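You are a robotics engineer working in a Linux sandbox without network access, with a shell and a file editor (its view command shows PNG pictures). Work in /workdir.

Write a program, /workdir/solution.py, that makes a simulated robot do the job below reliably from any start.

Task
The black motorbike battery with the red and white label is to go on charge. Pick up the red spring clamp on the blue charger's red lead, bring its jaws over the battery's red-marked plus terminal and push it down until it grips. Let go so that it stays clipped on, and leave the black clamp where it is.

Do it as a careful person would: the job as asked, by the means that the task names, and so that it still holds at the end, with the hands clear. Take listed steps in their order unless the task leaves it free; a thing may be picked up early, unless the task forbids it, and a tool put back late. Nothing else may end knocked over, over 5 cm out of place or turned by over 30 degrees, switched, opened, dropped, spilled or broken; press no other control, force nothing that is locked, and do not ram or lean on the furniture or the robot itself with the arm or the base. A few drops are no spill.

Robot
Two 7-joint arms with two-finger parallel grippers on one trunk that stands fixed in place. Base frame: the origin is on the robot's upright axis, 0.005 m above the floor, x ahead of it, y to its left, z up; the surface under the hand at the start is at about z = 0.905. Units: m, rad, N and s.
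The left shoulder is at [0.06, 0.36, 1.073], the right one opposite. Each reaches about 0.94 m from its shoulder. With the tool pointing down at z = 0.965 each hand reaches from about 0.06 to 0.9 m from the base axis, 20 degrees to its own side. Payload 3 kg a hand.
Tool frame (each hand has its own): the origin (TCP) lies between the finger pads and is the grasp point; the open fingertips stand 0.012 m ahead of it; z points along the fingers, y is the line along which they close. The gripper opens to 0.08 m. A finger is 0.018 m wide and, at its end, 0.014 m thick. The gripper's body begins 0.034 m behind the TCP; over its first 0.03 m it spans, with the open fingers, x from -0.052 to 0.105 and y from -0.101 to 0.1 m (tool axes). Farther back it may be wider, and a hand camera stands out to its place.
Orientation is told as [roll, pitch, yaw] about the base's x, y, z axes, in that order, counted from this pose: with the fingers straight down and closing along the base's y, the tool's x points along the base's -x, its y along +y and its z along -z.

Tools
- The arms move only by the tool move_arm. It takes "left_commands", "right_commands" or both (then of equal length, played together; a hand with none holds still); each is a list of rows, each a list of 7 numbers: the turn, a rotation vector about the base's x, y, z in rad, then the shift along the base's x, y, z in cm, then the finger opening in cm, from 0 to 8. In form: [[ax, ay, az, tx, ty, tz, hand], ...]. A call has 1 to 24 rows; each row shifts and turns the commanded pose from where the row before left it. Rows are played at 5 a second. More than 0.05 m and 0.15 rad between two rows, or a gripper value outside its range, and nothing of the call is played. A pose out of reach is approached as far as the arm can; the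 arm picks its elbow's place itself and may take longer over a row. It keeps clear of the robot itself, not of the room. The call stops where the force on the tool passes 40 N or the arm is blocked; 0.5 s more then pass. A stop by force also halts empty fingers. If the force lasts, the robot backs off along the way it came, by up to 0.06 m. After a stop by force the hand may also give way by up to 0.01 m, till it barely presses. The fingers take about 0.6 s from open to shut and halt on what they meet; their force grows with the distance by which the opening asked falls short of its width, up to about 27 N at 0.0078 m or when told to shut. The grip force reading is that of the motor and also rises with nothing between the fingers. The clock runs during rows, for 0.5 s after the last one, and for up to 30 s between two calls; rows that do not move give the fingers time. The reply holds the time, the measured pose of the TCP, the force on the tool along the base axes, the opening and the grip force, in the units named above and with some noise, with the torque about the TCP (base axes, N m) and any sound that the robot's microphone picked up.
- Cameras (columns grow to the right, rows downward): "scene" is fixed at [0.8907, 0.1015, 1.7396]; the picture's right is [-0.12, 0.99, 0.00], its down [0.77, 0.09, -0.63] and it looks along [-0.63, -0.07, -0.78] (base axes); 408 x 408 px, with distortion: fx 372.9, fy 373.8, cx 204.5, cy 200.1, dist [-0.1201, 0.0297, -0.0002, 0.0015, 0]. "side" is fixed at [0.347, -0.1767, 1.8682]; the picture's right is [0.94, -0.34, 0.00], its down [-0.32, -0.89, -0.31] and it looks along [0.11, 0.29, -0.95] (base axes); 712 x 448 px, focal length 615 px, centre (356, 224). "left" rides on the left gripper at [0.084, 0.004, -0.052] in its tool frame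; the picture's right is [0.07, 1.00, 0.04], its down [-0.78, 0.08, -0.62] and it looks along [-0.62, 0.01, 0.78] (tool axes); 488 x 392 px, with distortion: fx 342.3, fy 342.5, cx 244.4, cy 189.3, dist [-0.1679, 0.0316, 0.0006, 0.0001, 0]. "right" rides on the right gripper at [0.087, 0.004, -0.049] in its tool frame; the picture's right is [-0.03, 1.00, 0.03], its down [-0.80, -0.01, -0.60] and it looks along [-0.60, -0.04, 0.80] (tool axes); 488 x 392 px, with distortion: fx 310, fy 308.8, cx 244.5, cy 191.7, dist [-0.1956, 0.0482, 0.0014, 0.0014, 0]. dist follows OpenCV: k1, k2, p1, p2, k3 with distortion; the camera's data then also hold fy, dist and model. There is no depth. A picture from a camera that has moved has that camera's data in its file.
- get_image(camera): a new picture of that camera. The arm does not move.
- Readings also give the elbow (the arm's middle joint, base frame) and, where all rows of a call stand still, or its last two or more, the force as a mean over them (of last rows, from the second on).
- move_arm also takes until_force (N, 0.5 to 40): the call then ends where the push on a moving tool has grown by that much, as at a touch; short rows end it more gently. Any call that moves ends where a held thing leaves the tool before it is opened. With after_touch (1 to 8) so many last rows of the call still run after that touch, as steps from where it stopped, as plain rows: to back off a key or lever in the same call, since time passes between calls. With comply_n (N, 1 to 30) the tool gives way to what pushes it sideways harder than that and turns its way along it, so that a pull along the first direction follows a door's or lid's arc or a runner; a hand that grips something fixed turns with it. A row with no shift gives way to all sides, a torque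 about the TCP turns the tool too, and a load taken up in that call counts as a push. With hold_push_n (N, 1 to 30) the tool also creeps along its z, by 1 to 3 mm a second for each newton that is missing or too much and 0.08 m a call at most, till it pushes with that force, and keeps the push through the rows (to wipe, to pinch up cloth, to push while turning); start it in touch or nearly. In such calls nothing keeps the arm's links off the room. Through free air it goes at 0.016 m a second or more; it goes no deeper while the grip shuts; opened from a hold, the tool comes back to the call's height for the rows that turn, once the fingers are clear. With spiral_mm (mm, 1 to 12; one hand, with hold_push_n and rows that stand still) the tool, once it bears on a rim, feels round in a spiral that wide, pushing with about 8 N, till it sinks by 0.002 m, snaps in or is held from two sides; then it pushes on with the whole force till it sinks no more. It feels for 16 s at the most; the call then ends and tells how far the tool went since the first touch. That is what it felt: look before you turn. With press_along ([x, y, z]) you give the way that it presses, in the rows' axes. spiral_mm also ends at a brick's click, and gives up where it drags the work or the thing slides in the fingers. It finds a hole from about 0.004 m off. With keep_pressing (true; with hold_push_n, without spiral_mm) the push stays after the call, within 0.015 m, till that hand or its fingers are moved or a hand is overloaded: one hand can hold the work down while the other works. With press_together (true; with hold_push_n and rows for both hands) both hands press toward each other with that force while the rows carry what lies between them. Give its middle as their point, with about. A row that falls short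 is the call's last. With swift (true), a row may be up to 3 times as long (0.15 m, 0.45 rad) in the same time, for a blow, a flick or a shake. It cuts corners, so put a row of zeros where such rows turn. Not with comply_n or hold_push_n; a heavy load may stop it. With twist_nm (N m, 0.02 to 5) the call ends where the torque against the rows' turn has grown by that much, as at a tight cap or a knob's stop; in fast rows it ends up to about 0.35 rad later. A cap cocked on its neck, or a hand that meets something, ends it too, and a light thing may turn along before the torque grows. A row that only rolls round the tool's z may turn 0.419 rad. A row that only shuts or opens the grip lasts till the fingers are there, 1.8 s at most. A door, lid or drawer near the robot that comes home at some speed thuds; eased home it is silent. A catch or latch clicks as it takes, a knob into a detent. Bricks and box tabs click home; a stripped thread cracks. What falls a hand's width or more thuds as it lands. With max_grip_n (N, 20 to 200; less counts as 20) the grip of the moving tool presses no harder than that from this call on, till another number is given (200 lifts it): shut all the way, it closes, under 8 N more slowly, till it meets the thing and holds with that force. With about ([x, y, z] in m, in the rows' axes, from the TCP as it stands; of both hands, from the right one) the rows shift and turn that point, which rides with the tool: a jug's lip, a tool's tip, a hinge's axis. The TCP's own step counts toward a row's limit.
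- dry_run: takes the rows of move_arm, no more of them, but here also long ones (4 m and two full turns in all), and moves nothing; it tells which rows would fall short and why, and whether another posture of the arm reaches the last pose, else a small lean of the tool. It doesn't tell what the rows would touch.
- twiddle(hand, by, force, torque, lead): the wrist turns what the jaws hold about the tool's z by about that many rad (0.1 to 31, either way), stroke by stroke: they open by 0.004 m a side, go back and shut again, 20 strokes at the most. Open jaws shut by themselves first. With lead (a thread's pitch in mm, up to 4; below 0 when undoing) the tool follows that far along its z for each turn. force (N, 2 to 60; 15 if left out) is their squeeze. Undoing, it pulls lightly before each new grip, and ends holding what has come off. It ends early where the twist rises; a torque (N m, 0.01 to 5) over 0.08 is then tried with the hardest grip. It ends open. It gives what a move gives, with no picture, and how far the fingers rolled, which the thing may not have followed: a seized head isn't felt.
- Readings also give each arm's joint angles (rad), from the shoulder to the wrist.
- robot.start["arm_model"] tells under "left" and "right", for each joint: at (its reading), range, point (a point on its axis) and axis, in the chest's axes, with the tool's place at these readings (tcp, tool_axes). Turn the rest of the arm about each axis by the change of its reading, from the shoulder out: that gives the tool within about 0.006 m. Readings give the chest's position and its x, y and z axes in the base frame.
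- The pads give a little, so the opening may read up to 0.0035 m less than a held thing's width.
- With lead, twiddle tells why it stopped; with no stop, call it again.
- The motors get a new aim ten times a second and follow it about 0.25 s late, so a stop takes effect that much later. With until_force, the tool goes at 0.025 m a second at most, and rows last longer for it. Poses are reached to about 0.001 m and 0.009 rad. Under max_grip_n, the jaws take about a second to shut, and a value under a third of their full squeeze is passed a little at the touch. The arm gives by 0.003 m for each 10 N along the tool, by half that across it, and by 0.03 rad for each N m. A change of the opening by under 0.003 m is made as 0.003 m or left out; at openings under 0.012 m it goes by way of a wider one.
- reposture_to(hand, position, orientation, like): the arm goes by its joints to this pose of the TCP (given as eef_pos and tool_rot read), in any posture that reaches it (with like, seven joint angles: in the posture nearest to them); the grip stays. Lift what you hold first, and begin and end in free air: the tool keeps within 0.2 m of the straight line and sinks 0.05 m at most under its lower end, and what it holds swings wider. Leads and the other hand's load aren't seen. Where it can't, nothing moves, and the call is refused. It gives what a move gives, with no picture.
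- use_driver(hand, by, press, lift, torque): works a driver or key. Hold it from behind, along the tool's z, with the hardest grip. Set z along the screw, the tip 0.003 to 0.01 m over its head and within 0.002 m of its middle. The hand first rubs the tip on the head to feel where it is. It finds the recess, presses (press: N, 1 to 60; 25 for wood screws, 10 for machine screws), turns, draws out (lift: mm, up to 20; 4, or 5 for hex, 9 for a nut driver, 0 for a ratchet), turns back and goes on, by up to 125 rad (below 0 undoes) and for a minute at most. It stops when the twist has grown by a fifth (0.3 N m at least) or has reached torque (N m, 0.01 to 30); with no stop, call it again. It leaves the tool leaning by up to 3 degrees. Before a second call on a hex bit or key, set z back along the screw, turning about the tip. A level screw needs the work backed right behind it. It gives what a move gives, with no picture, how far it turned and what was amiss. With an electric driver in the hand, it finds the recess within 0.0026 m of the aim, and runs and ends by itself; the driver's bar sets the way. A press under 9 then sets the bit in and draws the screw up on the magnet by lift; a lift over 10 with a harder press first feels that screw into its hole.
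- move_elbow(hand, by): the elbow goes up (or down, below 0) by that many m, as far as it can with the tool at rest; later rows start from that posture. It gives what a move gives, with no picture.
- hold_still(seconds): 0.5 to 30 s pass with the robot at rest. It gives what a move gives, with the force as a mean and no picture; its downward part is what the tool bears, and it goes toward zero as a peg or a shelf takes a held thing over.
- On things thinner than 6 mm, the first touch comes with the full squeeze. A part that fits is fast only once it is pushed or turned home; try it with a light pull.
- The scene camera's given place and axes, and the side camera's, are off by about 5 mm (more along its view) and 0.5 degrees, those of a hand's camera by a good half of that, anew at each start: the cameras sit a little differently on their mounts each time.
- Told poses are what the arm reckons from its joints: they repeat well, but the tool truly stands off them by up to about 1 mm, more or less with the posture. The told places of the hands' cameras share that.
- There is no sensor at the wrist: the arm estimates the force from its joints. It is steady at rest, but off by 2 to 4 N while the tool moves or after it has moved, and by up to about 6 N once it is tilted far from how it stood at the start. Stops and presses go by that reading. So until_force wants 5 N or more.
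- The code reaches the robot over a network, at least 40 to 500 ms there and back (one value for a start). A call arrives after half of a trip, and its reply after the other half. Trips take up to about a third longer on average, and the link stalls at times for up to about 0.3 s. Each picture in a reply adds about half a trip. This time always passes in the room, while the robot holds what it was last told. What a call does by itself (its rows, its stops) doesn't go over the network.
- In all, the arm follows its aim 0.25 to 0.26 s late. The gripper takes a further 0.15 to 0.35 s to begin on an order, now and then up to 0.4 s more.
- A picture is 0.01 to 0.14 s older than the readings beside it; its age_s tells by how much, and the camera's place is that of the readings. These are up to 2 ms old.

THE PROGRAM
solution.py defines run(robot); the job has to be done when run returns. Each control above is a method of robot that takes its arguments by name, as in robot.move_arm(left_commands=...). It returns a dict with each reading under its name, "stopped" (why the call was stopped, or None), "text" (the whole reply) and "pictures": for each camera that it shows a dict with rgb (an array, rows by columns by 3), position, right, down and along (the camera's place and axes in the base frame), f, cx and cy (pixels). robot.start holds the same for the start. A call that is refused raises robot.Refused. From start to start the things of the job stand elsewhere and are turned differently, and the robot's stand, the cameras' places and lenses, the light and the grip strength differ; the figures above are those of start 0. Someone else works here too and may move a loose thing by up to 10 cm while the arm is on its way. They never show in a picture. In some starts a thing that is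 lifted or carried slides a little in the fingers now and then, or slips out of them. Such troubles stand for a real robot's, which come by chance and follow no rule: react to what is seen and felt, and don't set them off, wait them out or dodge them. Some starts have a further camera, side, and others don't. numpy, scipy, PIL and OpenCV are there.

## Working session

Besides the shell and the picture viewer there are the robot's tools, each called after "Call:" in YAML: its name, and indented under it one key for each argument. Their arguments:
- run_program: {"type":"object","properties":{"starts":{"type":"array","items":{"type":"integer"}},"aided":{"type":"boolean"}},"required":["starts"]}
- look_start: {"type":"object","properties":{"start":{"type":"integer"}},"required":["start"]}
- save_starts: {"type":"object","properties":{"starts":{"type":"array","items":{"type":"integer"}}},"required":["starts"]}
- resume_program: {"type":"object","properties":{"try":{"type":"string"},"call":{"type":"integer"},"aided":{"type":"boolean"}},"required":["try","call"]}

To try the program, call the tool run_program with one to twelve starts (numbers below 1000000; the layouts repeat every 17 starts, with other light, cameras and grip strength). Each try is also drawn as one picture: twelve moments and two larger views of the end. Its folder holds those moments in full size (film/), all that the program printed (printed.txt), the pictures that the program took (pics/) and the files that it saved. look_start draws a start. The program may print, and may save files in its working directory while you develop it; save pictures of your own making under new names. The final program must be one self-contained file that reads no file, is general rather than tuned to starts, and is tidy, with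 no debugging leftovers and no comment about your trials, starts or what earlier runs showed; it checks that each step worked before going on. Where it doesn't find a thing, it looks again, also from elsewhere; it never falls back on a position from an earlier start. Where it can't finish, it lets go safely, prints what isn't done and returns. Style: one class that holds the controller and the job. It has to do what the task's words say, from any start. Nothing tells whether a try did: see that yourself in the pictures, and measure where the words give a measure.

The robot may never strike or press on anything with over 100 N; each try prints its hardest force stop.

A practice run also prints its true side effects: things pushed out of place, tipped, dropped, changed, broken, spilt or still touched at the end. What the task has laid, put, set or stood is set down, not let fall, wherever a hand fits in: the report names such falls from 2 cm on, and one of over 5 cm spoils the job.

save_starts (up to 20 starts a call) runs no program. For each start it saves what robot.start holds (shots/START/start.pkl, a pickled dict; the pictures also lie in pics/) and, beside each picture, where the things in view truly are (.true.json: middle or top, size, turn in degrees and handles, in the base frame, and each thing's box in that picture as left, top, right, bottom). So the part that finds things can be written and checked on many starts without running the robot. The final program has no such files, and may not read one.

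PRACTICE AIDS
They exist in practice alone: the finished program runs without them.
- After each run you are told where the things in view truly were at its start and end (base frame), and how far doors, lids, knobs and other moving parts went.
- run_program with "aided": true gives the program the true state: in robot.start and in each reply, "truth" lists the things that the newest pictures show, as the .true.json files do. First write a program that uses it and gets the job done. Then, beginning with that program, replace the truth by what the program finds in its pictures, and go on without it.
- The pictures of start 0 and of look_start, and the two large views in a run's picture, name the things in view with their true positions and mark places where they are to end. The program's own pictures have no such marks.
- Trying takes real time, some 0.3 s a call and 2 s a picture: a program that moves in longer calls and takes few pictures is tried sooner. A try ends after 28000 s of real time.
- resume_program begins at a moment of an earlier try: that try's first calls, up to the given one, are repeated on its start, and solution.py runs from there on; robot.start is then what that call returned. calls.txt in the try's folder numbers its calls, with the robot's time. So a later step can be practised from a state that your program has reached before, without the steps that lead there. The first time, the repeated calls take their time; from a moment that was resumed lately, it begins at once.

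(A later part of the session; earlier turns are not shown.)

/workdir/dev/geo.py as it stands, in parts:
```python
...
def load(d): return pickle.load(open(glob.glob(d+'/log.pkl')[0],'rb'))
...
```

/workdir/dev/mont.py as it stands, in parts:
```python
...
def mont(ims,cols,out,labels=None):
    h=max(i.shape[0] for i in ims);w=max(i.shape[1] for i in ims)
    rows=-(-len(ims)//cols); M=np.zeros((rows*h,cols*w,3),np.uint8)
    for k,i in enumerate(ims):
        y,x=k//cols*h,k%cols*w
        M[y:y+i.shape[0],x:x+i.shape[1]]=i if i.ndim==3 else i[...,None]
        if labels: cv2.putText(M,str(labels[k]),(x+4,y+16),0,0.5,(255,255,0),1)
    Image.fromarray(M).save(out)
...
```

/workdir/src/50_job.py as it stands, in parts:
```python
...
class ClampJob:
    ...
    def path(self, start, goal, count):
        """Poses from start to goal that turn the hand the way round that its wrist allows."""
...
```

```bash
cd /workdir && for s in 1 9; do echo == $s; cut -c1-230 runs/012_start$s/out.txt; done; echo == 6; cut -c1-230 runs/012_start6/out.txt | head -32; tail -12 runs/012_start6/out.txt | cut -c1-230; cat dev/mont.py
```

```text
== 1
t=30.6 calibrate_on (0.5s) True [-1.32 -3.7  -1.15] [ 0.07 -0.02 -0.  ]
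t=30.6 locate_battery (5.6s) [ 616.44   24.4  1026.44] yaw -43.7 err [0.44 0.4  0.44]
t=47.0 locate_clamp (10.3s) [ 637.71 -136.99  947.63] z [-0.  0.  1.] y [ 0.12  0.99 -0.  ] q 0.29 err [ 0.71  0.01 -0.37] tilt 0
t=47.0 grasps (0.2s) right 0.1 w32 h45 p0.00 yaw1.4 | 0.8 w32 h54 p0.00 yaw1.4 | 0.9 w32 h45 p-0.15 yaw1.4 | 1.1 w32 h54 p-0.15 yaw1.4
t=57.4 follow_clamp (0.1s) [ 637.32 -136.3   948.82] z [-0.01  0.    1.  ] y [ 0.13  0.99 -0.  ] q 0.96 err [0.32 0.7  0.82] tilt 0
t=63.3 follow_clamp (0.1s) [ 637.12 -136.18  948.78] z [-0.  0.  1.] y [ 0.13  0.99 -0.  ] q 0.98 err [0.12 0.82 0.78] tilt 0
t=67.7 follow_clamp (0.1s) [ 636.92 -136.02  948.5 ] z [-0.  0.  1.] y [ 0.13  0.99 -0.  ] q 0.98 err [-0.08  0.98  0.5 ] tilt 0
t=70.5 set_fingers (0.0s) (0,) gap 0.0321 F 24.1
t=73.4 measure_grip (0.3s) foot [ 2.63  2.37 48.31] pitch -0.2 q 0.44 miss [ -20.74 -124.45   29.15] tilt 1.2 TRUE miss [ -19.56 -122.79   28.5 ] tilt 6
t=73.4 plan_press (0.0s) yaw 1.44 lean [-0.01 -0.02  0.  ] stretch 0.640
t=80.8 measure_grip (0.3s) foot [ 1.69  3.72 48.38] pitch -0.3 q 0.55 miss [-73.32  93.97  41.21] tilt 1.6 TRUE miss [-71.56  95.21  41.5 ] tilt 4
t=80.8 measure_battery (0.6s) [ 615.91   24.3  1026.13] yaw -43.7 err [-0.09  0.3   0.13]
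   t=88.8 STOP stopped in row 7 (right hand): the force on the tool changed by as much as was asked; the commanded  | heard None 7.0
t=88.8 measure_grip (0.0s) foot [ 2.42  3.36 48.84] pitch 2.3 q 0.92 miss [ 0.36 -0.    1.74] tilt 2.7 TRUE miss [1.44 1.21 1.5 ] tilt 2
   t=94.5 STOP stopped in row 7 (right hand): the force on the tool changed by as much as was asked; the commanded  | heard None 7.0
t=94.5 measure_grip (0.0s) foot [ 1.01  3.43 49.03] pitch 0.6 q 0.92 miss [0.13 0.31 1.52] tilt 1.7 TRUE miss [ 0.44 -0.79  1.5 ] tilt 2
   t=100.6 STOP None | heard snap 32.0
t=103.6 press_home (0.0s) 
t=105.9 set_fingers (0.0s) (0.0544,) gap 0.0543 F 0.1
Trying again: the hand did not get through: out of reach
t=118.8 locate_battery (5.0s) [ 616.63   23.7  1026.1 ] yaw -43.7 err [ 0.63 -0.3   0.1 ]
t=135.9 locate_clamp (11.3s) [ 655.91  -13.98 1073.74] z [0.   0.01 1.  ] y [ 0.15  0.99 -0.01] q 0.44 err [-0.09  0.02  0.74] tilt 0
t=135.9 grasps (0.2s) right 0.6 w32 h45 p-0.30 yaw1.4 | 1.0 w32 h45 p-0.50 yaw1.4 | 1.4 w22 h45 p-0.30 yaw-0.1 | 1.4 w32 h54 p-0.30 yaw1.4
t=147.0 follow_clamp (0.1s) [ 655.78  -13.42 1073.15] z [-0.  0.  1.] y [ 0.15  0.99 -0.  ] q 0.95 err [-0.22  0.58  0.15] tilt 0
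t=151.5 follow_clamp (0.1s) [ 655.85  -13.31 1073.17] z [-0.  0.  1.] y [ 0.15  0.99 -0.  ] q 0.96 err [-0.15  0.69  0.17] tilt 0
t=156.1 follow_clamp (0.1s) [ 655.75  -13.21 1072.98] z [-0.    0.01  1.  ] y [ 0.15  0.99 -0.01] q 0.92 err [-0.25  0.79 -0.02] tilt 0
   t=158.5 STOP None | heard pop None
t=158.5 set_fingers (0.0s) (0,) gap 0.0321 F 24.0
t=159.7 measure_grip (0.3s) foot [12.74  0.43 42.66] pitch 16.6 q 0.76 miss [-0.16  1.33 30.28] tilt 0.4 TRUE miss [ 0.78  0.51 30.5 ] tilt 0
t=159.7 plan_press (0.0s) yaw 1.42 lean [ 0.29 -0.05  0.  ] stretch 0.600
t=164.2 measure_grip (0.0s) foot [12.61  0.8  42.18] pitch 16.1 q 0.83 miss [-72.19  61.65  55.87] tilt 0.5 TRUE miss [-71.22  60.51  55.5 ] tilt 1
t=164.2 measure_battery (0.3s) [ 616.13   24.47 1025.99] yaw -43.5 err [ 0.13  0.47 -0.01]
   t=172.4 STOP stopped in row 7 (right hand): the force on the tool changed by as much as was asked; the commanded  | heard None 7.0
t=172.4 measure_grip (0.0s) foot [12.29  1.45 43.02] pitch 16.0 q 0.80 miss [ 0.44 -0.07  1.86] tilt 1.0 TRUE miss [ 0.78 -0.49  1.5 ] tilt 2
   t=177.4 STOP stopped in row 18 (right hand): the force on the tool changed by as much as was asked; the commanded | heard snap 32.0
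t=179.4 press_home (0.0s) 
t=181.2 set_fingers (0.0s) (0.054099999999999995,) gap 0.054 F 0.1
t=184.4 stays_on (0.1s) True q 0.97
The red clamp is clipped to the plus terminal.
== 9
t=30.9 calibrate_on (0.5s) True [ 3.03 -0.83 -2.36] [0.01 0.07 0.  ]
t=30.9 locate_battery (5.7s) [ 649.44   65.74 1024.21] yaw -166.9 err [0.44 0.74 0.21]
t=46.4 locate_clamp (8.5s) [676.19 -91.58 946.08] z [0. 0. 1.] y [-0.07  1.   -0.  ] q 0.47 err [-0.81  0.42  0.08] tilt 0
t=46.4 grasps (0.2s) right 0.1 w32 h45 p0.00 yaw1.6 | 0.4 w32 h45 p0.15 yaw1.6 | 0.7 w32 h45 p-0.15 yaw1.6 | 0.8 w32 h45 p0.30 yaw1.6
t=56.3 follow_clamp (0.1s) [676.92 -92.03 947.85] z [-0.01  0.    1.  ] y [-0.07  1.   -0.  ] q 0.95 err [-0.08 -0.03  1.85] tilt 0
t=62.0 follow_clamp (0.1s) [676.62 -91.85 947.41] z [-0.  0.  1.] y [-0.07  1.   -0.  ] q 0.97 err [-0.38  0.15  1.41] tilt 0
t=66.7 follow_clamp (0.1s) [676.38 -91.67 946.97] z [0.   0.01 1.  ] y [-0.07  1.   -0.01] q 0.97 err [-0.62  0.33  0.97] tilt 0
t=69.7 set_fingers (0.0s) (0,) gap 0.032 F 27.7
   t=71.3 STOP stopped in row 4 (right hand): the held thing left the tool; the commanded pose is now the measured  | heard None None
Trying again: the clamp slipped out of the fingers
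t=82.7 locate_battery (5.1s) [ 649.18   65.79 1023.82] yaw -167.0 err [ 0.18  0.79 -0.18]
t=102.5 locate_clamp (10.7s) [675.83 -92.22 945.25] z [ 0.01 -0.    1.  ] y [-0.07  1.    0.  ] q 0.23 err [ 0.83  0.78 -0.75] tilt 0
t=102.5 grasps (0.2s) right 0.1 w32 h45 p0.00 yaw1.6 | 0.4 w32 h45 p0.15 yaw1.6 | 0.8 w32 h45 p0.30 yaw1.6 | 0.8 w32 h54 p0.00 yaw1.6
t=113.6 follow_clamp (0.1s) [675.83 -93.02 948.03] z [-0. -0.  1.] y [-0.07  1.    0.  ] q 0.97 err [ 0.83 -0.02  2.03] tilt 0
t=119.3 follow_clamp (0.1s) [675.55 -92.72 947.66] z [-0. -0.  1.] y [-0.07  1.    0.  ] q 0.98 err [0.55 0.28 1.66] tilt 0
t=124.8 follow_clamp (0.1s) [675.48 -92.58 947.25] z [-0.  0.  1.] y [-0.07  1.   -0.  ] q 0.97 err [0.48 0.42 1.25] tilt 0
t=127.8 set_fingers (0.0s) (0,) gap 0.032 F 28.1
t=130.3 measure_grip (0.0s) foot [ 0.24  0.41 44.58] pitch -0.8 q 0.93 miss [  78.93 -146.52   30.8 ] tilt 0.8 TRUE miss [  79.59 -145.63   29.5 ] tilt 0
t=130.3 plan_press (0.0s) yaw 1.64 lean [-0.01 -0.    0.  ] stretch 0.629
t=137.6 measure_grip (0.0s) foot [-0.07  0.51 45.27] pitch -0.3 q 0.90 miss [16.25 49.61 39.42] tilt 2.2 TRUE miss [15.59 50.37 38.5 ] tilt 2
t=137.6 measure_battery (0.3s) [ 649.38   65.68 1024.5 ] yaw -166.9 err [0.38 0.68 0.5 ]
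   t=145.2 STOP stopped in row 6 (right hand): the force on the tool changed by as much as was asked; the commanded  | heard None 7.0
t=145.2 measure_grip (0.0s) foot [ 0.33  0.45 44.91] pitch 0.0 q 0.95 miss [-0.2   0.24  1.9 ] tilt 0.4 TRUE miss [0.59 1.37 1.5 ] tilt 0
   t=150.5 STOP stopped in row 18 (right hand): the force on the tool changed by as much as was asked; the commanded | heard snap 32.0
t=152.7 press_home (0.0s) 
t=154.2 set_fingers (0.0s) (0.054,) gap 0.054 F 0.0
t=157.9 stays_on (0.1s) True q 0.96
The red clamp is clipped to the plus terminal.
== 6
t=26.7 calibrate_on (0.5s) True [ 0.81 -2.45  4.74] [0.06 0.02 0.  ]
t=26.7 locate_battery (5.4s) [ 683.15   27.23 1022.77] yaw 132.9 err [0.15 0.23 1.77]
t=41.9 locate_clamp (8.4s) [ 642.95 -118.78  944.08] z [-0. -0.  1.] y [0.03 1.   0.  ] q 0.30 err [-0.05  1.22  0.08] tilt 0
t=41.9 grasps (0.2s) right 0.7 w32 h45 p0.15 yaw1.5 | 1.1 w32 h54 p-0.15 yaw1.5 | 1.5 w32 h54 p0.15 yaw1.5 | 2.2 w32 h45 p-0.15 yaw1.5
t=51.6 follow_clamp (0.1s) [ 642.98 -119.85  945.54] z [0. 0. 1.] y [ 0.02  1.   -0.  ] q 0.97 err [-0.02  0.15  1.54] tilt 0
t=56.7 follow_clamp (0.1s) [ 643.08 -119.9   945.66] z [0. 0. 1.] y [ 0.02  1.   -0.  ] q 0.98 err [0.08 0.1  1.66] tilt 0
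t=60.8 follow_clamp (0.1s) [ 643.2  -119.88  945.52] z [-0.  0.  1.] y [ 0.02  1.   -0.  ] q 0.98 err [0.2  0.12 1.52] tilt 0
t=63.1 set_fingers (0.0s) (0,) gap 0.0318 F 33.1
t=65.4 measure_grip (0.0s) foot [-7.35 -0.4  44.8 ] pitch -9.0 q 0.98 miss [  -1.82 -187.81   31.42] tilt 0.1 TRUE miss [  -1.49 -187.22   31.5 ] tilt 0
t=65.4 plan_press (0.0s) yaw 2.73 lean [-0.06 -0.14  0.  ] stretch 0.655
t=70.9 measure_grip (0.0s) foot [-7.28 -0.47 45.12] pitch -8.7 q 0.91 miss [-27.77 -47.3   40.53] tilt 0.3 TRUE miss [-27.49 -47.22  40.5 ] tilt 0
t=77.4 measure_grip (0.0s) foot [-7.83 -0.85 46.2 ] pitch -8.6 q 0.86 miss [-25.77 -74.6  150.17] tilt 0.3 TRUE miss [-25.49 -75.22 150.5 ] tilt 0
t=84.2 measure_grip (0.0s) foot [-6.49  0.31 45.31] pitch -8.7 q 0.88 miss [-29.54 -58.09  60.26] tilt 0.5 TRUE miss [-29.49 -58.22  60.5 ] tilt 0
t=89.6 measure_grip (0.0s) foot [-7.1  -0.76 45.26] pitch -8.6 q 0.90 miss [-17.38 -35.36  80.31] tilt 0.4 TRUE miss [-17.49 -35.22  80.5 ] tilt 0
Trying again: the battery's marks are not in sight
t=89.6 plan_press (0.0s) yaw 2.73 lean [-0.06 -0.14  0.  ] stretch 0.655
t=95.6 measure_grip (0.0s) foot [-6.78 -0.54 45.05] pitch -8.6 q 0.92 miss [-27.69 -48.25  41.06] tilt 0.3 TRUE miss [-27.49 -48.22  41.5 ] tilt 0
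t=101.8 measure_grip (0.0s) foot [-7.05 -0.42 45.16] pitch -8.7 q 0.85 miss [-24.47 -76.06 150.21] tilt 0.1 TRUE miss [-24.49 -76.22 150.5 ] tilt 0
t=108.8 measure_grip (0.0s) foot [-7.12  0.3  45.23] pitch -8.5 q 0.89 miss [-28.95 -58.38  61.12] tilt 0.2 TRUE miss [-28.49 -59.22  61.5 ] tilt 0
t=114.2 measure_grip (0.0s) foot [-6.6  -0.09 45.52] pitch -8.5 q 0.86 miss [-16.17 -35.92  81.11] tilt 0.2 TRUE miss [-16.49 -36.22  81.5 ] tilt 0
Trying again: the battery's marks are not in sight
t=114.2 plan_press (0.0s) yaw 2.73 lean [-0.05 -0.14  0.  ] stretch 0.655
t=120.4 measure_grip (0.0s) foot [-7.24  0.06 45.58] pitch -8.6 q 0.90 miss [-27.5  -48.7   41.06] tilt 0.2 TRUE miss [-27.49 -49.22  41.5 ] tilt 0
t=126.4 measure_grip (0.0s) foot [-6.93 -0.17 44.66] pitch -8.4 q 0.86 miss [-24.33 -76.09 151.11] tilt 0.1 TRUE miss [-24.49 -77.22 151.5 ] tilt 0
t=133.4 measure_grip (0.0s) foot [-7.18 -0.45 45.22] pitch -8.6 q 0.89 miss [-29.13 -58.34  61.21] tilt 0.0 TRUE miss [-29.49 -58.22  61.5 ] tilt 0
t=138.5 measure_grip (0.0s) foot [-7.15 -0.5  45.17] pitch -8.5 q 0.92 miss [-16.92 -36.35  80.46] tilt 0.1 TRUE miss [-16.49 -36.22  80.5 ] tilt 0
Trying again: the battery's marks are not in sight
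t=138.5 plan_press (0.0s) yaw 2.73 lean [-0.06 -0.14  0.  ] stretch 0.655
t=144.4 measure_grip (0.0s) foot [-6.58 -0.08 45.27] pitch -8.5 q 0.89 miss [-27.75 -47.86  40.84] tilt 0.1 TRUE miss [-27.49 -48.22  41.5 ] tilt 0
t=150.4 measure_grip (0.0s) foot [-6.52 -0.4  45.66] pitch -8.6 q 0.85 miss [-24.07 -75.44 150.47] tilt 0.1 TRUE miss [-24.49 -75.22 150.5 ] tilt 0
t=157.1 measure_grip (0.0s) foot [-6.41  0.07 44.92] pitch -8.4 q 0.88 miss [-28.66 -57.51  60.72] tilt 0.1 TRUE miss [-28.49 -58.22  61.5 ] tilt 0
t=162.4 measure_grip (0.0s) foot [-6.84 -0.24 44.83] pitch -8.4 q 0.86 miss [-16.21 -35.32  80.55] tilt 0.1 TRUE miss [-15.49 -35.22  80.5 ] tilt 0
t=330.0 measure_grip (0.0s) foot [-7.17 -0.32 45.26] pitch -8.3 q 0.91 miss [-16.83 -36.24  82.12] tilt 0.6 TRUE miss [-16.49 -36.22  82.5 ] tilt 0
Trying again: the battery's marks are not in sight
t=330.0 plan_press (0.0s) yaw 2.73 lean [-0.05 -0.14  0.  ] stretch 0.655
t=335.4 measure_grip (0.0s) foot [-6.83 -0.43 45.11] pitch -8.3 q 0.91 miss [-26.17 -47.88  42.12] tilt 0.3 TRUE miss [-26.49 -48.22  42.5 ] tilt 0
t=341.0 measure_grip (0.0s) foot [-6.32 -0.17 45.27] pitch -8.2 q 0.87 miss [-22.82 -76.37 151.74] tilt 0.1 TRUE miss [-23.49 -76.22 151.5 ] tilt 0
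t=347.5 measure_grip (0.0s) foot [-6.87 -0.33 45.57] pitch -8.5 q 0.89 miss [-28.09 -58.14  62.08] tilt 0.3 TRUE miss [-28.49 -58.22  62.5 ] tilt 0
t=352.2 measure_grip (0.0s) foot [-7.08 -0.04 45.2 ] pitch -8.3 q 0.88 miss [-16.33 -36.47  82.22] tilt 0.5 TRUE miss [-16.49 -36.22  82.5 ] tilt 0
Trying again: the battery's marks are not in sight
   t=366.3 STOP stopped in row 9 (right hand): the force on the tool changed by as much as was asked; the commanded  | heard None 7.0
t=367.6 set_fingers (0.0s) (0.0538,) gap 0.054 F 0.1
t=369.2 set_down (0.1s) 
Not done: the red clamp is not clipped to the plus terminal.
import sys,pickle,cv2,numpy as np,glob
from PIL import Image
def mont(ims,cols,out,labels=None):
    h=max(i.shape[0] for i in ims);w=max(i.shape[1] for i in ims)
    rows=-(-len(ims)//cols); M=np.zeros((rows*h,cols*w,3),np.uint8)
    for k,i in enumerate(ims):
        y,x=k//cols*h,k%cols*w
        M[y:y+i.shape[0],x:x+i.shape[1]]=i if i.ndim==3 else i[...,None]
        if labels: cv2.putText(M,str(labels[k]),(x+4,y+16),0,0.5,(255,255,0),1)
    Image.fromarray(M).save(out)
if __name__=='__main__':
    L=pickle.load(open(glob.glob(sys.argv[1]+'/**/log.pkl',recursive=True)[0],'rb'))
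    if len(sys.argv)>2: L=[l for l in L if l['tag'] in sys.argv[2:]]
    mont([l['pic']['rgb'] for l in L],3 if len(L)<10 else 4,'dev/z.png',[l['tag'] for l in L])
```

```bash
cd /workdir && cat dev/data.py dev/show.py dev/inhand.py && python3 - <<'P'
import sys; sys.path.insert(0,'dev')
import pickle
from mont import mont
L=pickle.load(open('runs/012_start6/log.pkl','rb'))
L=[l for l in L if l['tag']=='measure_battery'][:8]
mont([l['pic']['rgb'] for l in L],4,'dev/z.png')
P
```

```text
import sys,pickle,glob,numpy as np,importlib.util,os
sys.path.insert(0,'/workdir/dev')
from mont import mont
def lib(parts=None):
    src=''.join(open(f).read()+'\n\n' for f in sorted(glob.glob('/workdir/src/*.py')))
    open('/tmp/lib_sol_%d.py'%os.getpid(),'w').write(src)
    spec=importlib.util.spec_from_file_location('S','/tmp/lib_sol_%d.py'%os.getpid()); m=importlib.util.module_from_spec(spec); spec.loader.exec_module(m); return m
S=lib()
def runs(pat='runs/0[01][09]_*'):
    for d in sorted(glob.glob('/workdir/'+pat)):
        if os.path.exists(d+'/log.pkl'): yield d.split('/')[-1],pickle.load(open(d+'/log.pkl','rb'))
def truth(l):
    T={t['name']:t for t in l['truth']}
    b=T['motorbike battery'];c=T['red charging clamp']
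    return (S.pose([*b['centre'][:2],b['foot_top_z'][0]+.11],S.turn(S.UP*np.radians(b['yaw']))),
      S.pose([*c['centre'][:2],c['foot_top_z'][0]],S.turn(S.UP*np.radians(c['yaw']+90))))
def tool(l,h='right'):
    from scipy.spatial.transform import Rotation
    return S.pose(l['st'][h+'_eef_pos'],Rotation.from_euler('xyz',l['st'][h+'_tool_rot']).as_matrix()@S.TOOL_DOWN)
from data import *
import cv2
def overlay(v,C,size=300,span=.085,S=S):
    c=S.project(v,S.to_base(C,[0,0,.033])); k=size/(span/S.pixel_size(v,S.to_base(C,[0,0,.033])))
    M=np.array([[k,0,size/2-c[0]*k],[0,k,size/2-c[1]*k]])
    im=np.ascontiguousarray((255*np.clip(cv2.warpAffine(v.rgb,M,(size,size))/255,0,1)**.7).astype('u1'))
    p,o,off,seen=S.match_edges(v,C,.001)
    for q,f,s in zip(S.project(v,S.to_base(C,p))@M[:,:2].T+M[:,2],off,seen):
        cv2.circle(im,(int(round(q[0])),int(round(q[1]))),1,(0,255,0) if s and abs(f)<1.5 else (0,160,255),-1)
    return im
from show import *
ims=[];lab=[]
for pat in sys.argv[1:]:
  for n,L in runs(pat):
    for i,l in enumerate(L):
        if l['grip'] is None: continue
        v=S.make_view(l['pic'],l['mount'],l['screens']); T=l['tool']
        f=S.fit_clamp([v],T@l['grip'],S.HELD_SLACK,T[:3,:3])
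        ims.append(overlay(v,f.pose,380)); lab.append('%s %d %s %.2f'%(n[9:],i,l['tag'],f.quality))
mont(ims[:25],5,'dev/z.png',lab)
```

View /workdir/dev/z.png

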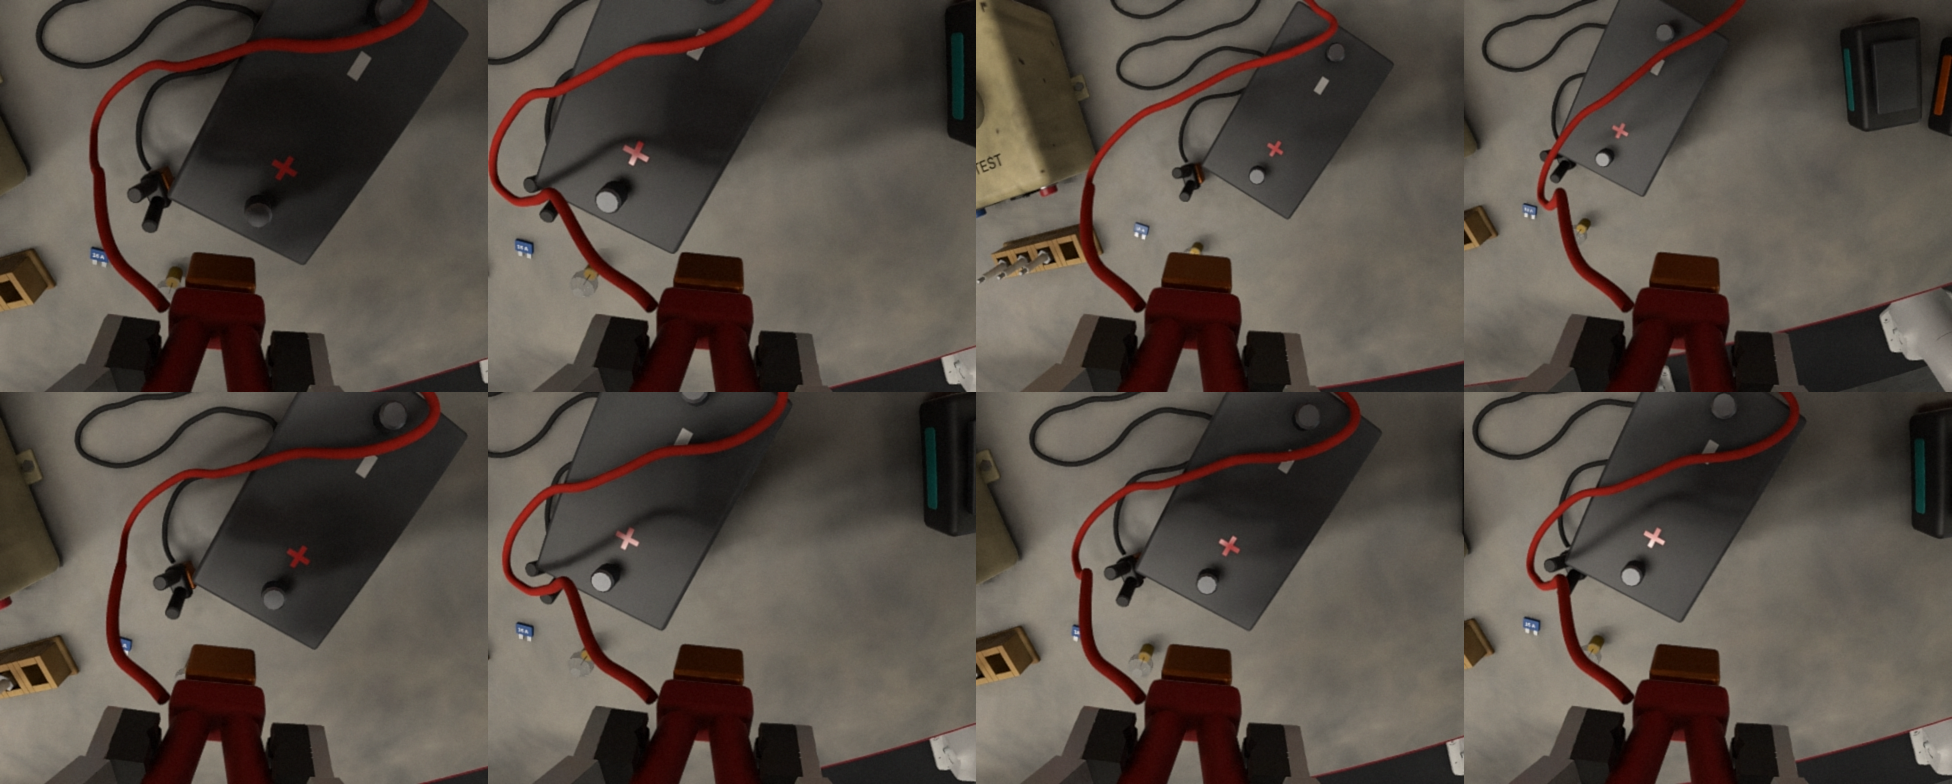

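```bash
cd /workdir && ls runs/012_start1; sed -n 44,66p runs/012_start1/calls.txt | cut -c1-330; python3 - <<'P'
import pickle,numpy as np
L=pickle.load(open('runs/012_start1/log.pkl','rb'))
for i,l in enumerate(L[12:24]): print(i+12,l['tag'],l['st']['time_s'],l['st']['right_eef_pos'],l['st']['right_tool_rot'],l['st']['right_joint angles'])
P
python3 - <<'P'
import pickle
s=pickle.load(open('/workdir/shots/0/start.pkl','rb'))
print(s['arm_model']['right'])
P
```

```text
calls.txt
film
film.png
log.pkl
out.txt
pics
printed.txt
solution.py
44 83.7 s move_arm
45 84.7 s move_arm
46 86.6 s move_arm
47 88.8 s move_arm
48 89.1 s get_image
49 90.3 s move_arm
50 91.4 s move_arm
51 92.4 s move_arm
52 94.5 s move_arm
53 94.8 s get_image
54 100.6 s move_arm
55 101.6 s move_arm
56 102.6 s move_arm
57 103.6 s move_arm
58 105.9 s move_arm
59 107.6 s move_arm
60 110.8 s move_arm
61 111.1 s get_image
62 113.4 s move_arm
63 113.7 s get_image
64 116.2 s move_arm
65 116.5 s get_image
66 118.8 s move_arm
12 follow_clamp 57.4 [0.6376, -0.1365, 1.0847] [-0.007, 0.003, 1.452] [-0.281, 0.264, 0.721, 1.766, -0.194, 1.178, -0.956]
13 follow_clamp 63.3 [0.6381, -0.135, 1.0124] [-0.004, 0.004, 1.44] [-0.251, 0.34, 0.684, 1.862, -0.255, 1.025, -0.901]
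14 follow_clamp 67.7 [0.6378, -0.1354, 0.9621] [-0.004, 0.004, 1.44] [-0.225, 0.407, 0.649, 1.908, -0.311, 0.925, -0.866]
15 pick_up 73.4 [0.638, -0.1356, 1.1179] [-0.004, 0.002, 1.44] [-0.251, 0.243, 0.695, 1.698, -0.166, 1.257, -0.962]
16 measure_battery 78.6 [0.6475, 0.0678, 1.1342] [-0.087, -0.049, 1.445] [0.171, 0.609, 0.702, 1.192, -0.424, 1.377, -0.618]
17 measure_battery 80.8 [0.5856, 0.082, 1.1301] [-0.026, 0.005, 1.441] [0.168, 0.511, 0.733, 1.339, -0.363, 1.407, -0.55]
18 seat_on_post 88.8 [0.657, -0.0111, 1.0908] [-0.056, 0.006, 1.438] [-0.007, 0.515, 0.712, 1.44, -0.386, 1.281, -0.698]
19 seat_on_post 94.5 [0.6561, -0.0144, 1.0908] [-0.061, -0.04, 1.438] [-0.045, 0.483, 0.724, 1.496, -0.347, 1.215, -0.717]
20 survey 110.8 [0.5773, -0.0493, 1.3053] [0.019, -0.037, -0.004] [0.068, 0.218, 0.574, 1.225, -0.126, 1.691, 0.614]
21 survey 113.4 [0.4816, -0.061, 1.309] [0.002, 0.005, 0.001] [0.021, -0.099, 0.552, 1.55, 0.056, 1.679, 0.574]
22 survey 116.2 [0.452, 0.0777, 1.3099] [0.002, 0.003, 0.001] [0.25, 0.216, 0.714, 1.223, -0.14, 1.752, 0.923]
23 survey 118.8 [0.5251, 0.0705, 1.2975] [0.074, -0.092, 0.0] [0.22, 0.274, 0.668, 1.215, -0.19, 1.592, 0.841]
{'at': [0.17157, -0.2344, 0.1384, 1.86296, 0.03211, 1.51041, 0.30439], 'range': [[-2.86234, 2.86234], [-1.72788, 1.72788], [-2.86234, 2.86234], [0.10472, 3.03687], [-2.86234, 2.86234], [-0.57596, 3.12414], [-3.64774, 2.07694]], 'point': [[0.06, -0.36, 0.0], [0.06, -0.36, 0.0], [-0.0123, -0.3725, 0.3074], [0.0641, -0.3477, 0.3263], [0.4337, -0.2289, 0.3856], [0.4337, -0.2289, 0.3856], [0.5177, -0.2025, 0.2787]], 'axis': [[0.0, 0.0, 1.0], [-0.1708, 0.9853, 0.0], [-0.2288, -0.0397, 0.9727], [-0.3013, 0.953, -0.032], [0.9523, 0.2991, -0.06], [-0.2997, 0.954, 0.0001], [0.0003, 0.0002, -1.0]], 'slides': [False, False, False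, False, False, False, False], 'tcp': [0.5177, -0.2025, 0.1787], 'tool_axes': [[-1.0, 0.0001, -0.0003], [0.0001, 1.0, 0.0002], [0.0003, 0.0002, -1.0]]}
```

```bash
cd /workdir && python3 dev/inhand.py 'runs/012_start1'
```

```text
(no output)
```

View /workdir/dev/z.png

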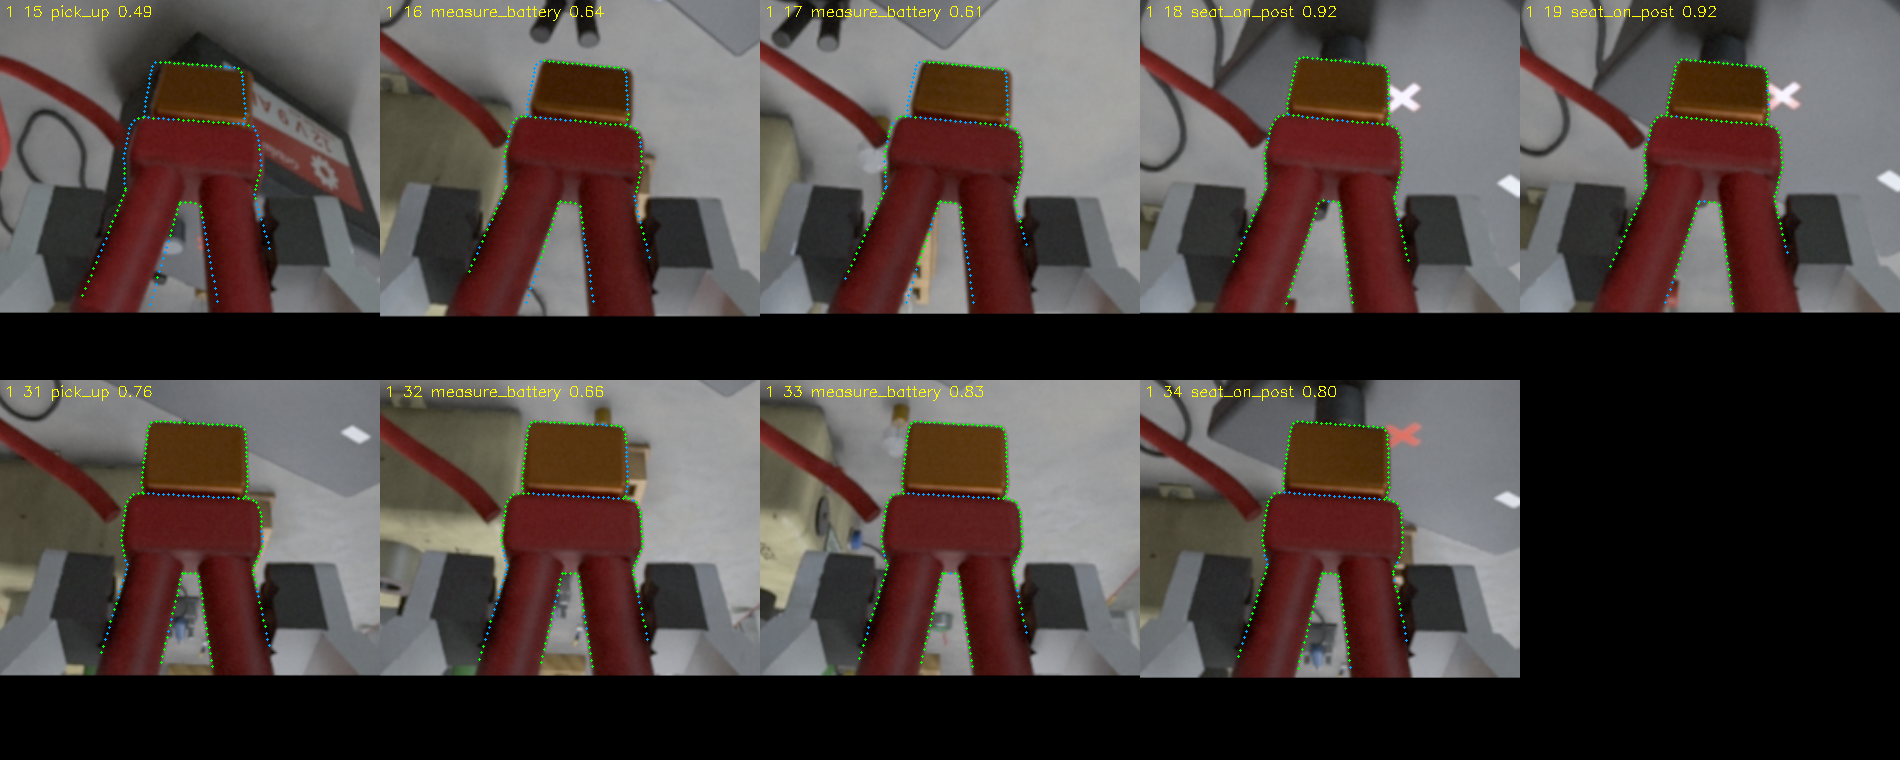

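```bash
cd /workdir && cat > solution.py <<'P'
def run(robot):
    def mv(rows,**k):
        r=robot.move_arm(right_commands=rows,**k)
        print(r['right_eef_pos'],r['right_wrist_force'],r['right_finger_gap'],r['stopped'],r.get('heard'),'|',r['text'].split('time_s')[0][:300].replace('\n',' ')); return r
    print(robot.start.get('right_eef_pos'),robot.start.get('right_wrist_force'))
    for i in range(8): r=mv([[0,0,0,0,0,-.12,0]]*3,until_force=32)
    print(r['text']); print([k for k in r])
    mv([[0,0,0,0,0,0,0]])
    mv([[0,0,0,0,0,1,0]])
    mv([[0,0,0,0,0,0,5.4]])
    mv([[0,0,0,0,0,3,5.4]]*4)
    r=mv([[0,0,0,3,2,2,5.4]]*6)
    print(r['text'][:700])
    mv([[0,0,0,-3,-2,0,5.4]]*1)
P
```

```text
(no output)
```

Call:
resume_program:
  try: "012_start1"
  call: 53
  aided: true

```text
start 1: the program ran to its end; ended at 115 s after 14 calls; force stops 0; side effects: none; picture: runs/013_start1/film.png
truly, at the start (base frame, m): motorbike battery middle [0.616, 0.024, 0.978], turned -44.0 degrees; black charging clamp middle [0.669, 0.131, 0.948], turned -97.0 degrees; tail light bulb middle [0.656, 0.25, 0.939], turned -122.0 degrees; fuse middle [0.615, 0.139, 0.918], turned -113.0 degrees; spark test button middle [0.723, 0.306, 0.952], slid to -0.0 (shut 0.0, open 0.005); used spark plug middle [0.646, 0.361, 0.964], turned -97.0 degrees; battery pack middle [0.616, -0.23, 0.945], turned -101.0 degrees; battery pack middle [0.553, -0.349, 0.945], turned -48.0 degrees; red charging clamp middle [0.637, -0.137, 0.948], turned -97.0 degrees; new spark plug middle [0.651, 0.401, 0.964], turned -97.0 degrees; black charging lead middle [0.815, 0.082, 0.92]; spark plug stand middle [0.649, 0.381, 0.935], turned -97.0 degrees; sooty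 spark plug middle [0.656, 0.44, 0.964], turned -97.0 degrees; plug blast button middle [0.739, 0.435, 0.956], slid to -0.0 (shut 0.0, open 0.005); charger voltage dial middle [0.852, -0.057, 0.976], turned to 0.0 degrees (shut 0.0, open 60.0); battery charger switch middle [0.843, -0.131, 1.009], turned to -0.0 degrees (shut 0.0, open 50.0)
truly, at the end (base frame, m): motorbike battery middle [0.616, 0.024, 0.978], turned -44.0 degrees; red charging clamp middle [0.656, -0.014, 1.073], turned -98.0 degrees; red charging lead middle [0.791, -0.082, 0.962]; battery charger switch middle [0.843, -0.131, 1.009], turned to -0.0 degrees (shut 0.0, open 50.0); black charging clamp middle [0.669, 0.131, 0.948], turned -97.0 degrees; charger voltage dial middle [0.852, -0.057, 0.976], turned to 0.0 degrees (shut 0.0, open 60.0); fuse middle [0.615, 0.139, 0.918], turned -113.0 degrees; black charging lead middle [0.815, 0.082, 0.92]; battery charger middle [0.919, -0.055, 1.013], turned -97.0 degrees; battery pack middle [0.616, -0.23, 0.945], turned -101.0 degrees; tail light bulb middle [0.656, 0.25, 0.939], turned -122.0 degrees; tester switch middle [0.816, -0.284, 0.986], turned to -0.0 degrees (shut 0.0, open 50.0); socket middle [0.521, 0.738, 0.931], turned -97.0 degrees; spark test button middle [0.723, 0.306, 0.952], slid to -0.0 (shut 0.0, open 0.005); fuse middle [0.925, -0.334, 1.239], turned -93.0 degrees; sooty spark plug middle [0.656, 0.44, 0.964], turned -97.0 degrees
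truly, parts that move: spark test button slides from 0 (shut) to 5 (open) mm: -0 at the start, -0 to -0 on the way, -0 at the end; plug blast button slides from 0 (shut) to 5 (open) mm: -0 at the start, -0 to -0 on the way, -0 at the end; charger voltage dial turns from 0 (shut) to 60 (open) degrees: 0 at the start, 0 to 0 on the way, 0 at the end; battery charger switch turns from 0 (shut) to 50 (open) degrees: -0 at the start, -0 to -0 on the way, -0 at the end; tester switch turns from 0 (shut) to 50 (open) degrees: -0 at the start, -0 to -0 on the way, -0 at the end; blue lugs drawer slides from 0 (shut) to 112 (open) mm: 0 at the start, 0 to 0 on the way, 0 at the end; 5 a fuses drawer slides from 0 (shut) to 112 (open) mm: 0 at the start, 0 to 0 on the way, 0 at the end; jets drawer slides from 0 (shut) to 112 (open) mm: 0 at the start, 0 to 0 on the way, 0 at the end
2.9, -1.1, 31.1] 0.0327 None None | 
[0.6558, -0.0124, 1.0835] [-2.1, -2.7, 28.2] 0.0327 None None | 
[0.6559, -0.012, 1.08] [-2.5, -1.7, 29.5] 0.0327 None None | 
time_s: 106.2
left_eef_pos: [0.3994, 0.5802, 1.2799]
left_tool_rot: [0.0, -0.002, 0.0]
left_wrist_force: [-0.2, 0.8, -0.1]
left_wrist_torque: [-0.14, -0.02, -0.04]
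left_finger_gap: 0.0799
left_gripper_force: 0.1
left_joint angles: [-0.08, -0.494, -0.36, 1.993, -0.168, 1.616, -0.407]
left_elbow: [-0.0241, 0.3821, 1.3878]
right_eef_pos: [0.6559, -0.012, 1.08]
right_tool_rot: [-0.063, -0.051, 1.438]
right_wrist_force: [-2.5, -1.7, 29.5]
right_wrist_torque: [0.23, 0.65, 0.2]
right_finger_gap: 0.0327
right_gripper_force: 22.3
right_joint angles: [-0.045, 0.49, 0.719, 1.517, -0.346, 1.18, -0.714]
right_elbow: [0.2658, -0.3151, 1.3221]
right joints allow a turn about the tool's z of: [2.967, -3.142]
chest position: [-0.001, -0.0001, 1.0731]
chest axes: [[1.0, 0.0, 0.0008], [0.0, 1.0, 0.0], [-0.0008, 0.0, 1.0]]
['stopped', 'text', 'time_s', 'left_eef_pos', 'left_tool_rot', 'left_wrist_force', 'left_wrist_torque', 'left_finger_gap', 'left_gripper_force', 'left_joint angles', 'left_elbow', 'right_eef_pos', 'right_tool_rot', 'right_wrist_force', 'right_wrist_torque', 'right_finger_gap', 'right_gripper_force', 'right_joint angles', 'right_elbow', "right joints allow a turn about the tool's z of", 'chest position', 'chest axes', 'truth', 'pictures']
[0.6559, -0.012, 1.0798] [-2.3, -1.8, 29.3] 0.0324 None None | 
[0.6559, -0.012, 1.0798] [1.8, 1.2, 12.8] 0.0324 None None | 
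[0.6559, -0.0121, 1.0798] [2.6, -0.9, -0.6] 0.0535 None None | 
[0.6568, -0.0143, 1.1917] [1.9, -2.4, -0.3] 0.0535 None None | 
[0.694, 0.0098, 1.216] [0.4, -0.8, -0.5] 0.0535 None None | 
time_s: 113.6
left_eef_pos: [0.4002, 0.5803, 1.2795]
left_tool_rot: [0.0, 0.0, 0.0]
left_wrist_force: [0.8, 1.8, -0.5]
left_wrist_torque: [-0.23, 0.14, 0.01]
left_finger_gap: 0.0799
left_gripper_force: 0.1
left_joint angles: [-0.08, -0.494, -0.36, 1.993, -0.168, 1.616, -0.407]
left_elbow: [-0.0241, 0.3821, 1.3878]
right_eef_pos: [0.694, 0.0098, 1.216]
right_tool_rot: [-0.058, -0.04, 1.438]
right_wrist_force: [0.4, -0.8, -0.5]
right_wrist_torque: [0.0, 0.08, -0.01]
right_finger_gap: 0.0535
right_gripper_force: 0.0
right_joint angles: [0.335, 0.836, 0.609, 0.508, -0.471, 1.794, -0.81]
right_elbow: [0.309, -0.223, 1.2351]
right hand out of reach, approached as far as the arm can: row 2 (row 2: 
[0.6636, -0.0089, 1.2154] [2.3, -0.1, 0.2] 0.0535 None None |
```

```bash
cd /workdir && head -9 runs/013_start1/printed.txt; grep -rh "out of reach" runs/*/printed.txt runs/*/out.txt | cut -c1-500 | sort | uniq | head -8; grep -h "32.0$" runs/01*/out.txt | cut -c1-60
```

```text
[0.6559, -0.0143, 1.0909] [1.3, 0.7, -0.1]
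[0.6563, -0.0142, 1.0905] [-1.9, -2.9, 7.3] 0.0327 None None | 
[0.6561, -0.0142, 1.0904] [-3.7, -3.6, 11.5] 0.0324 None None | 
[0.6552, -0.0137, 1.0896] [-4.7, -2.3, 15.4] 0.0321 None None | 
[0.6552, -0.0131, 1.0887] [-2.5, -2.8, 19.4] 0.0324 None snap | 
[0.6555, -0.0128, 1.0884] [-1.8, -2.1, 26.3] 0.0324 None None | 
[0.6558, -0.0126, 1.0868] [-2.9, -1.1, 31.1] 0.0327 None None | 
[0.6558, -0.0124, 1.0835] [-2.1, -2.7, 28.2] 0.0327 None None | 
[0.6559, -0.012, 1.08] [-2.5, -1.7, 29.5] 0.0327 None None | 
Trying again: the hand did not get through: out of reach
right hand out of reach, approached as far as the arm can: row 2 (row 2: 
   t=76.8 STOP stopped in row 16 (right hand): the force on 
   t=72.4 STOP stopped in row 20 (right hand): the force on 
   t=83.7 STOP stopped in row 15 (right hand): the force on 
   t=100.6 STOP None | heard snap 32.0
   t=177.4 STOP stopped in row 18 (right hand): the force on
   t=77.2 STOP stopped in row 16 (right hand): the force on 
   t=73.6 STOP stopped in row 16 (right hand): the force on 
   t=72.3 STOP stopped in row 18 (right hand): the force on 
   t=82.0 STOP stopped in row 15 (right hand): the force on 
   t=79.0 STOP stopped in row 13 (right hand): the force on 
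   t=93.7 STOP stopped in row 15 (right hand): the force on 
   t=89.4 STOP stopped in row 16 (right hand): the force on 
   t=79.2 STOP stopped in row 13 (right hand): the force on 
   t=71.3 STOP stopped in row 15 (right hand): the force on 
   t=150.5 STOP stopped in row 18 (right hand): the force on
```

```bash
cd /workdir && cat > solution.py <<'P'
def run(robot):
    def mv(rows,**k):
        r=robot.move_arm(right_commands=rows,**k)
        print(r['right_eef_pos'],r['stopped'],'|',r['text'].split('chest axes')[1].split('\n',1)[-1][:600].replace('\n',' ')); return r
    mv([[0,0,0,0,0,0,5.4]])
    mv([[0,0,0,0,0,3,5.4]]*4)
    r=mv([[0,0,0,3,2,2,5.4]]*6)
    mv([[0,0,0,3,2,2,5.4]]*2+[[0,0,0,-3,-2,-2,5.4]]*4)
    mv([[0,0,0,-4,0,0.3,5.4]]*14)
    mv([[0,0,0,4,0,0,5.4]]*2)
P
```

```text
(no output)
```

Call:
resume_program:
  try: "012_start1"
  call: 53
  aided: true

```text
start 1: the program ran to its end; ended at 107 s after 6 calls; force stops 0; side effects: none; picture: runs/014_start1/film.png
truly, at the start (base frame, m): motorbike battery middle [0.616, 0.024, 0.978], turned -44.0 degrees; black charging clamp middle [0.669, 0.131, 0.948], turned -97.0 degrees; tail light bulb middle [0.656, 0.25, 0.939], turned -122.0 degrees; fuse middle [0.615, 0.139, 0.918], turned -113.0 degrees; spark test button middle [0.723, 0.306, 0.952], slid to -0.0 (shut 0.0, open 0.005); used spark plug middle [0.646, 0.361, 0.964], turned -97.0 degrees; battery pack middle [0.616, -0.23, 0.945], turned -101.0 degrees; battery pack middle [0.553, -0.349, 0.945], turned -48.0 degrees; red charging clamp middle [0.637, -0.137, 0.948], turned -97.0 degrees; new spark plug middle [0.651, 0.401, 0.964], turned -97.0 degrees; black charging lead middle [0.815, 0.082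, 0.92]; spark plug stand middle [0.649, 0.381, 0.935], turned -97.0 degrees; sooty spark plug middle [0.656, 0.44, 0.964], turned -97.0 degrees; plug blast button middle [0.739, 0.435, 0.956], slid to -0.0 (shut 0.0, open 0.005); charger voltage dial middle [0.852, -0.057, 0.976], turned to 0.0 degrees (shut 0.0, open 60.0); battery charger switch middle [0.843, -0.131, 1.009], turned to -0.0 degrees (shut 0.0, open 50.0)
truly, at the end (base frame, m): motorbike battery middle [0.616, 0.024, 0.978], turned -44.0 degrees; socket middle [0.521, 0.738, 0.931], turned -97.0 degrees; sooty spark plug middle [0.656, 0.44, 0.964], turned -97.0 degrees; new spark plug middle [0.651, 0.401, 0.964], turned -97.0 degrees
truly, parts that move: spark test button slides from 0 (shut) to 5 (open) mm: -0 at the start, -0 to -0 on the way, -0 at the end; plug blast button slides from 0 (shut) to 5 (open) mm: -0 at the start, -0 to -0 on the way, -0 at the end; charger voltage dial turns from 0 (shut) to 60 (open) degrees: 0 at the start, 0 to 0 on the way, 0 at the end; battery charger switch turns from 0 (shut) to 50 (open) degrees: -0 at the start, -0 to -0 on the way, -0 at the end; socket drawer slides from 0 (shut) to 416 (open) mm: 0 at the start, 0 to 0 on the way, 0 at the end
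[0.657, -0.0143, 1.0908] None | : [[1.0, 0.0, 0.0], [0.0, 1.0, 0.0], [0.0, 0.0, 1.0]]
[0.6572, -0.015, 1.2105] None | : [[1.0, 0.0, -0.0001], [0.0, 1.0, 0.0], [0.0001, 0.0, 1.0]]
[0.6867, 0.0058, 1.2304] None | : [[1.0, 0.0, 0.0], [0.0, 1.0, 0.0], [0.0, 0.0, 1.0]]
[0.6879, 0.0063, 1.2304] None | : [[1.0, 0.0, 0.0], [0.0, 1.0, 0.0], [0.0, 0.0, 1.0]]
[0.1268, 0.0059, 1.2717] None | : [[1.0, 0.0, -0.0001], [0.0, 1.0, -0.0002], [0.0001, 0.0002, 1.0]]
[0.2074, 0.0059, 1.2724] None | : [[1.0, 0.0, 0.0003], [0.0, 1.0, 0.0001], [-0.0003, -0.0001, 1.0]]
```

```bash
cd /workdir && cat runs/014_start1/printed.txt
```

```text
[0.657, -0.0143, 1.0908] None | : [[1.0, 0.0, 0.0], [0.0, 1.0, 0.0], [0.0, 0.0, 1.0]]
[0.6572, -0.015, 1.2105] None | : [[1.0, 0.0, -0.0001], [0.0, 1.0, 0.0], [0.0001, 0.0, 1.0]]
[0.6867, 0.0058, 1.2304] None | : [[1.0, 0.0, 0.0], [0.0, 1.0, 0.0], [0.0, 0.0, 1.0]]
[0.6879, 0.0063, 1.2304] None | : [[1.0, 0.0, 0.0], [0.0, 1.0, 0.0], [0.0, 0.0, 1.0]]
[0.1268, 0.0059, 1.2717] None | : [[1.0, 0.0, -0.0001], [0.0, 1.0, -0.0002], [0.0001, 0.0002, 1.0]]
[0.2074, 0.0059, 1.2724] None | : [[1.0, 0.0, 0.0003], [0.0, 1.0, 0.0001], [-0.0003, -0.0001, 1.0]]
```

```bash
cd /workdir && cat > solution.py <<'P'
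def run(robot):
    def mv(rows,**k):
        r=robot.move_arm(right_commands=rows,**k)
        print(r['right_eef_pos'],r['stopped'],'|',r['text'].split('right_elbow')[1].split('chest pos')[0].split('\n',1)[-1][:900].replace('\n',' ')); return r
    mv([[0,0,0,0,0,-.12,0]]*24,until_force=20)
    mv([[0,0,0,0,0,0,5.4]])
    mv([[0,0,0,0,0,3,5.4]]*4)
    r=mv([[0,0,0,3,2,2,5.4]]*6)
P
```

```text
(no output)
```

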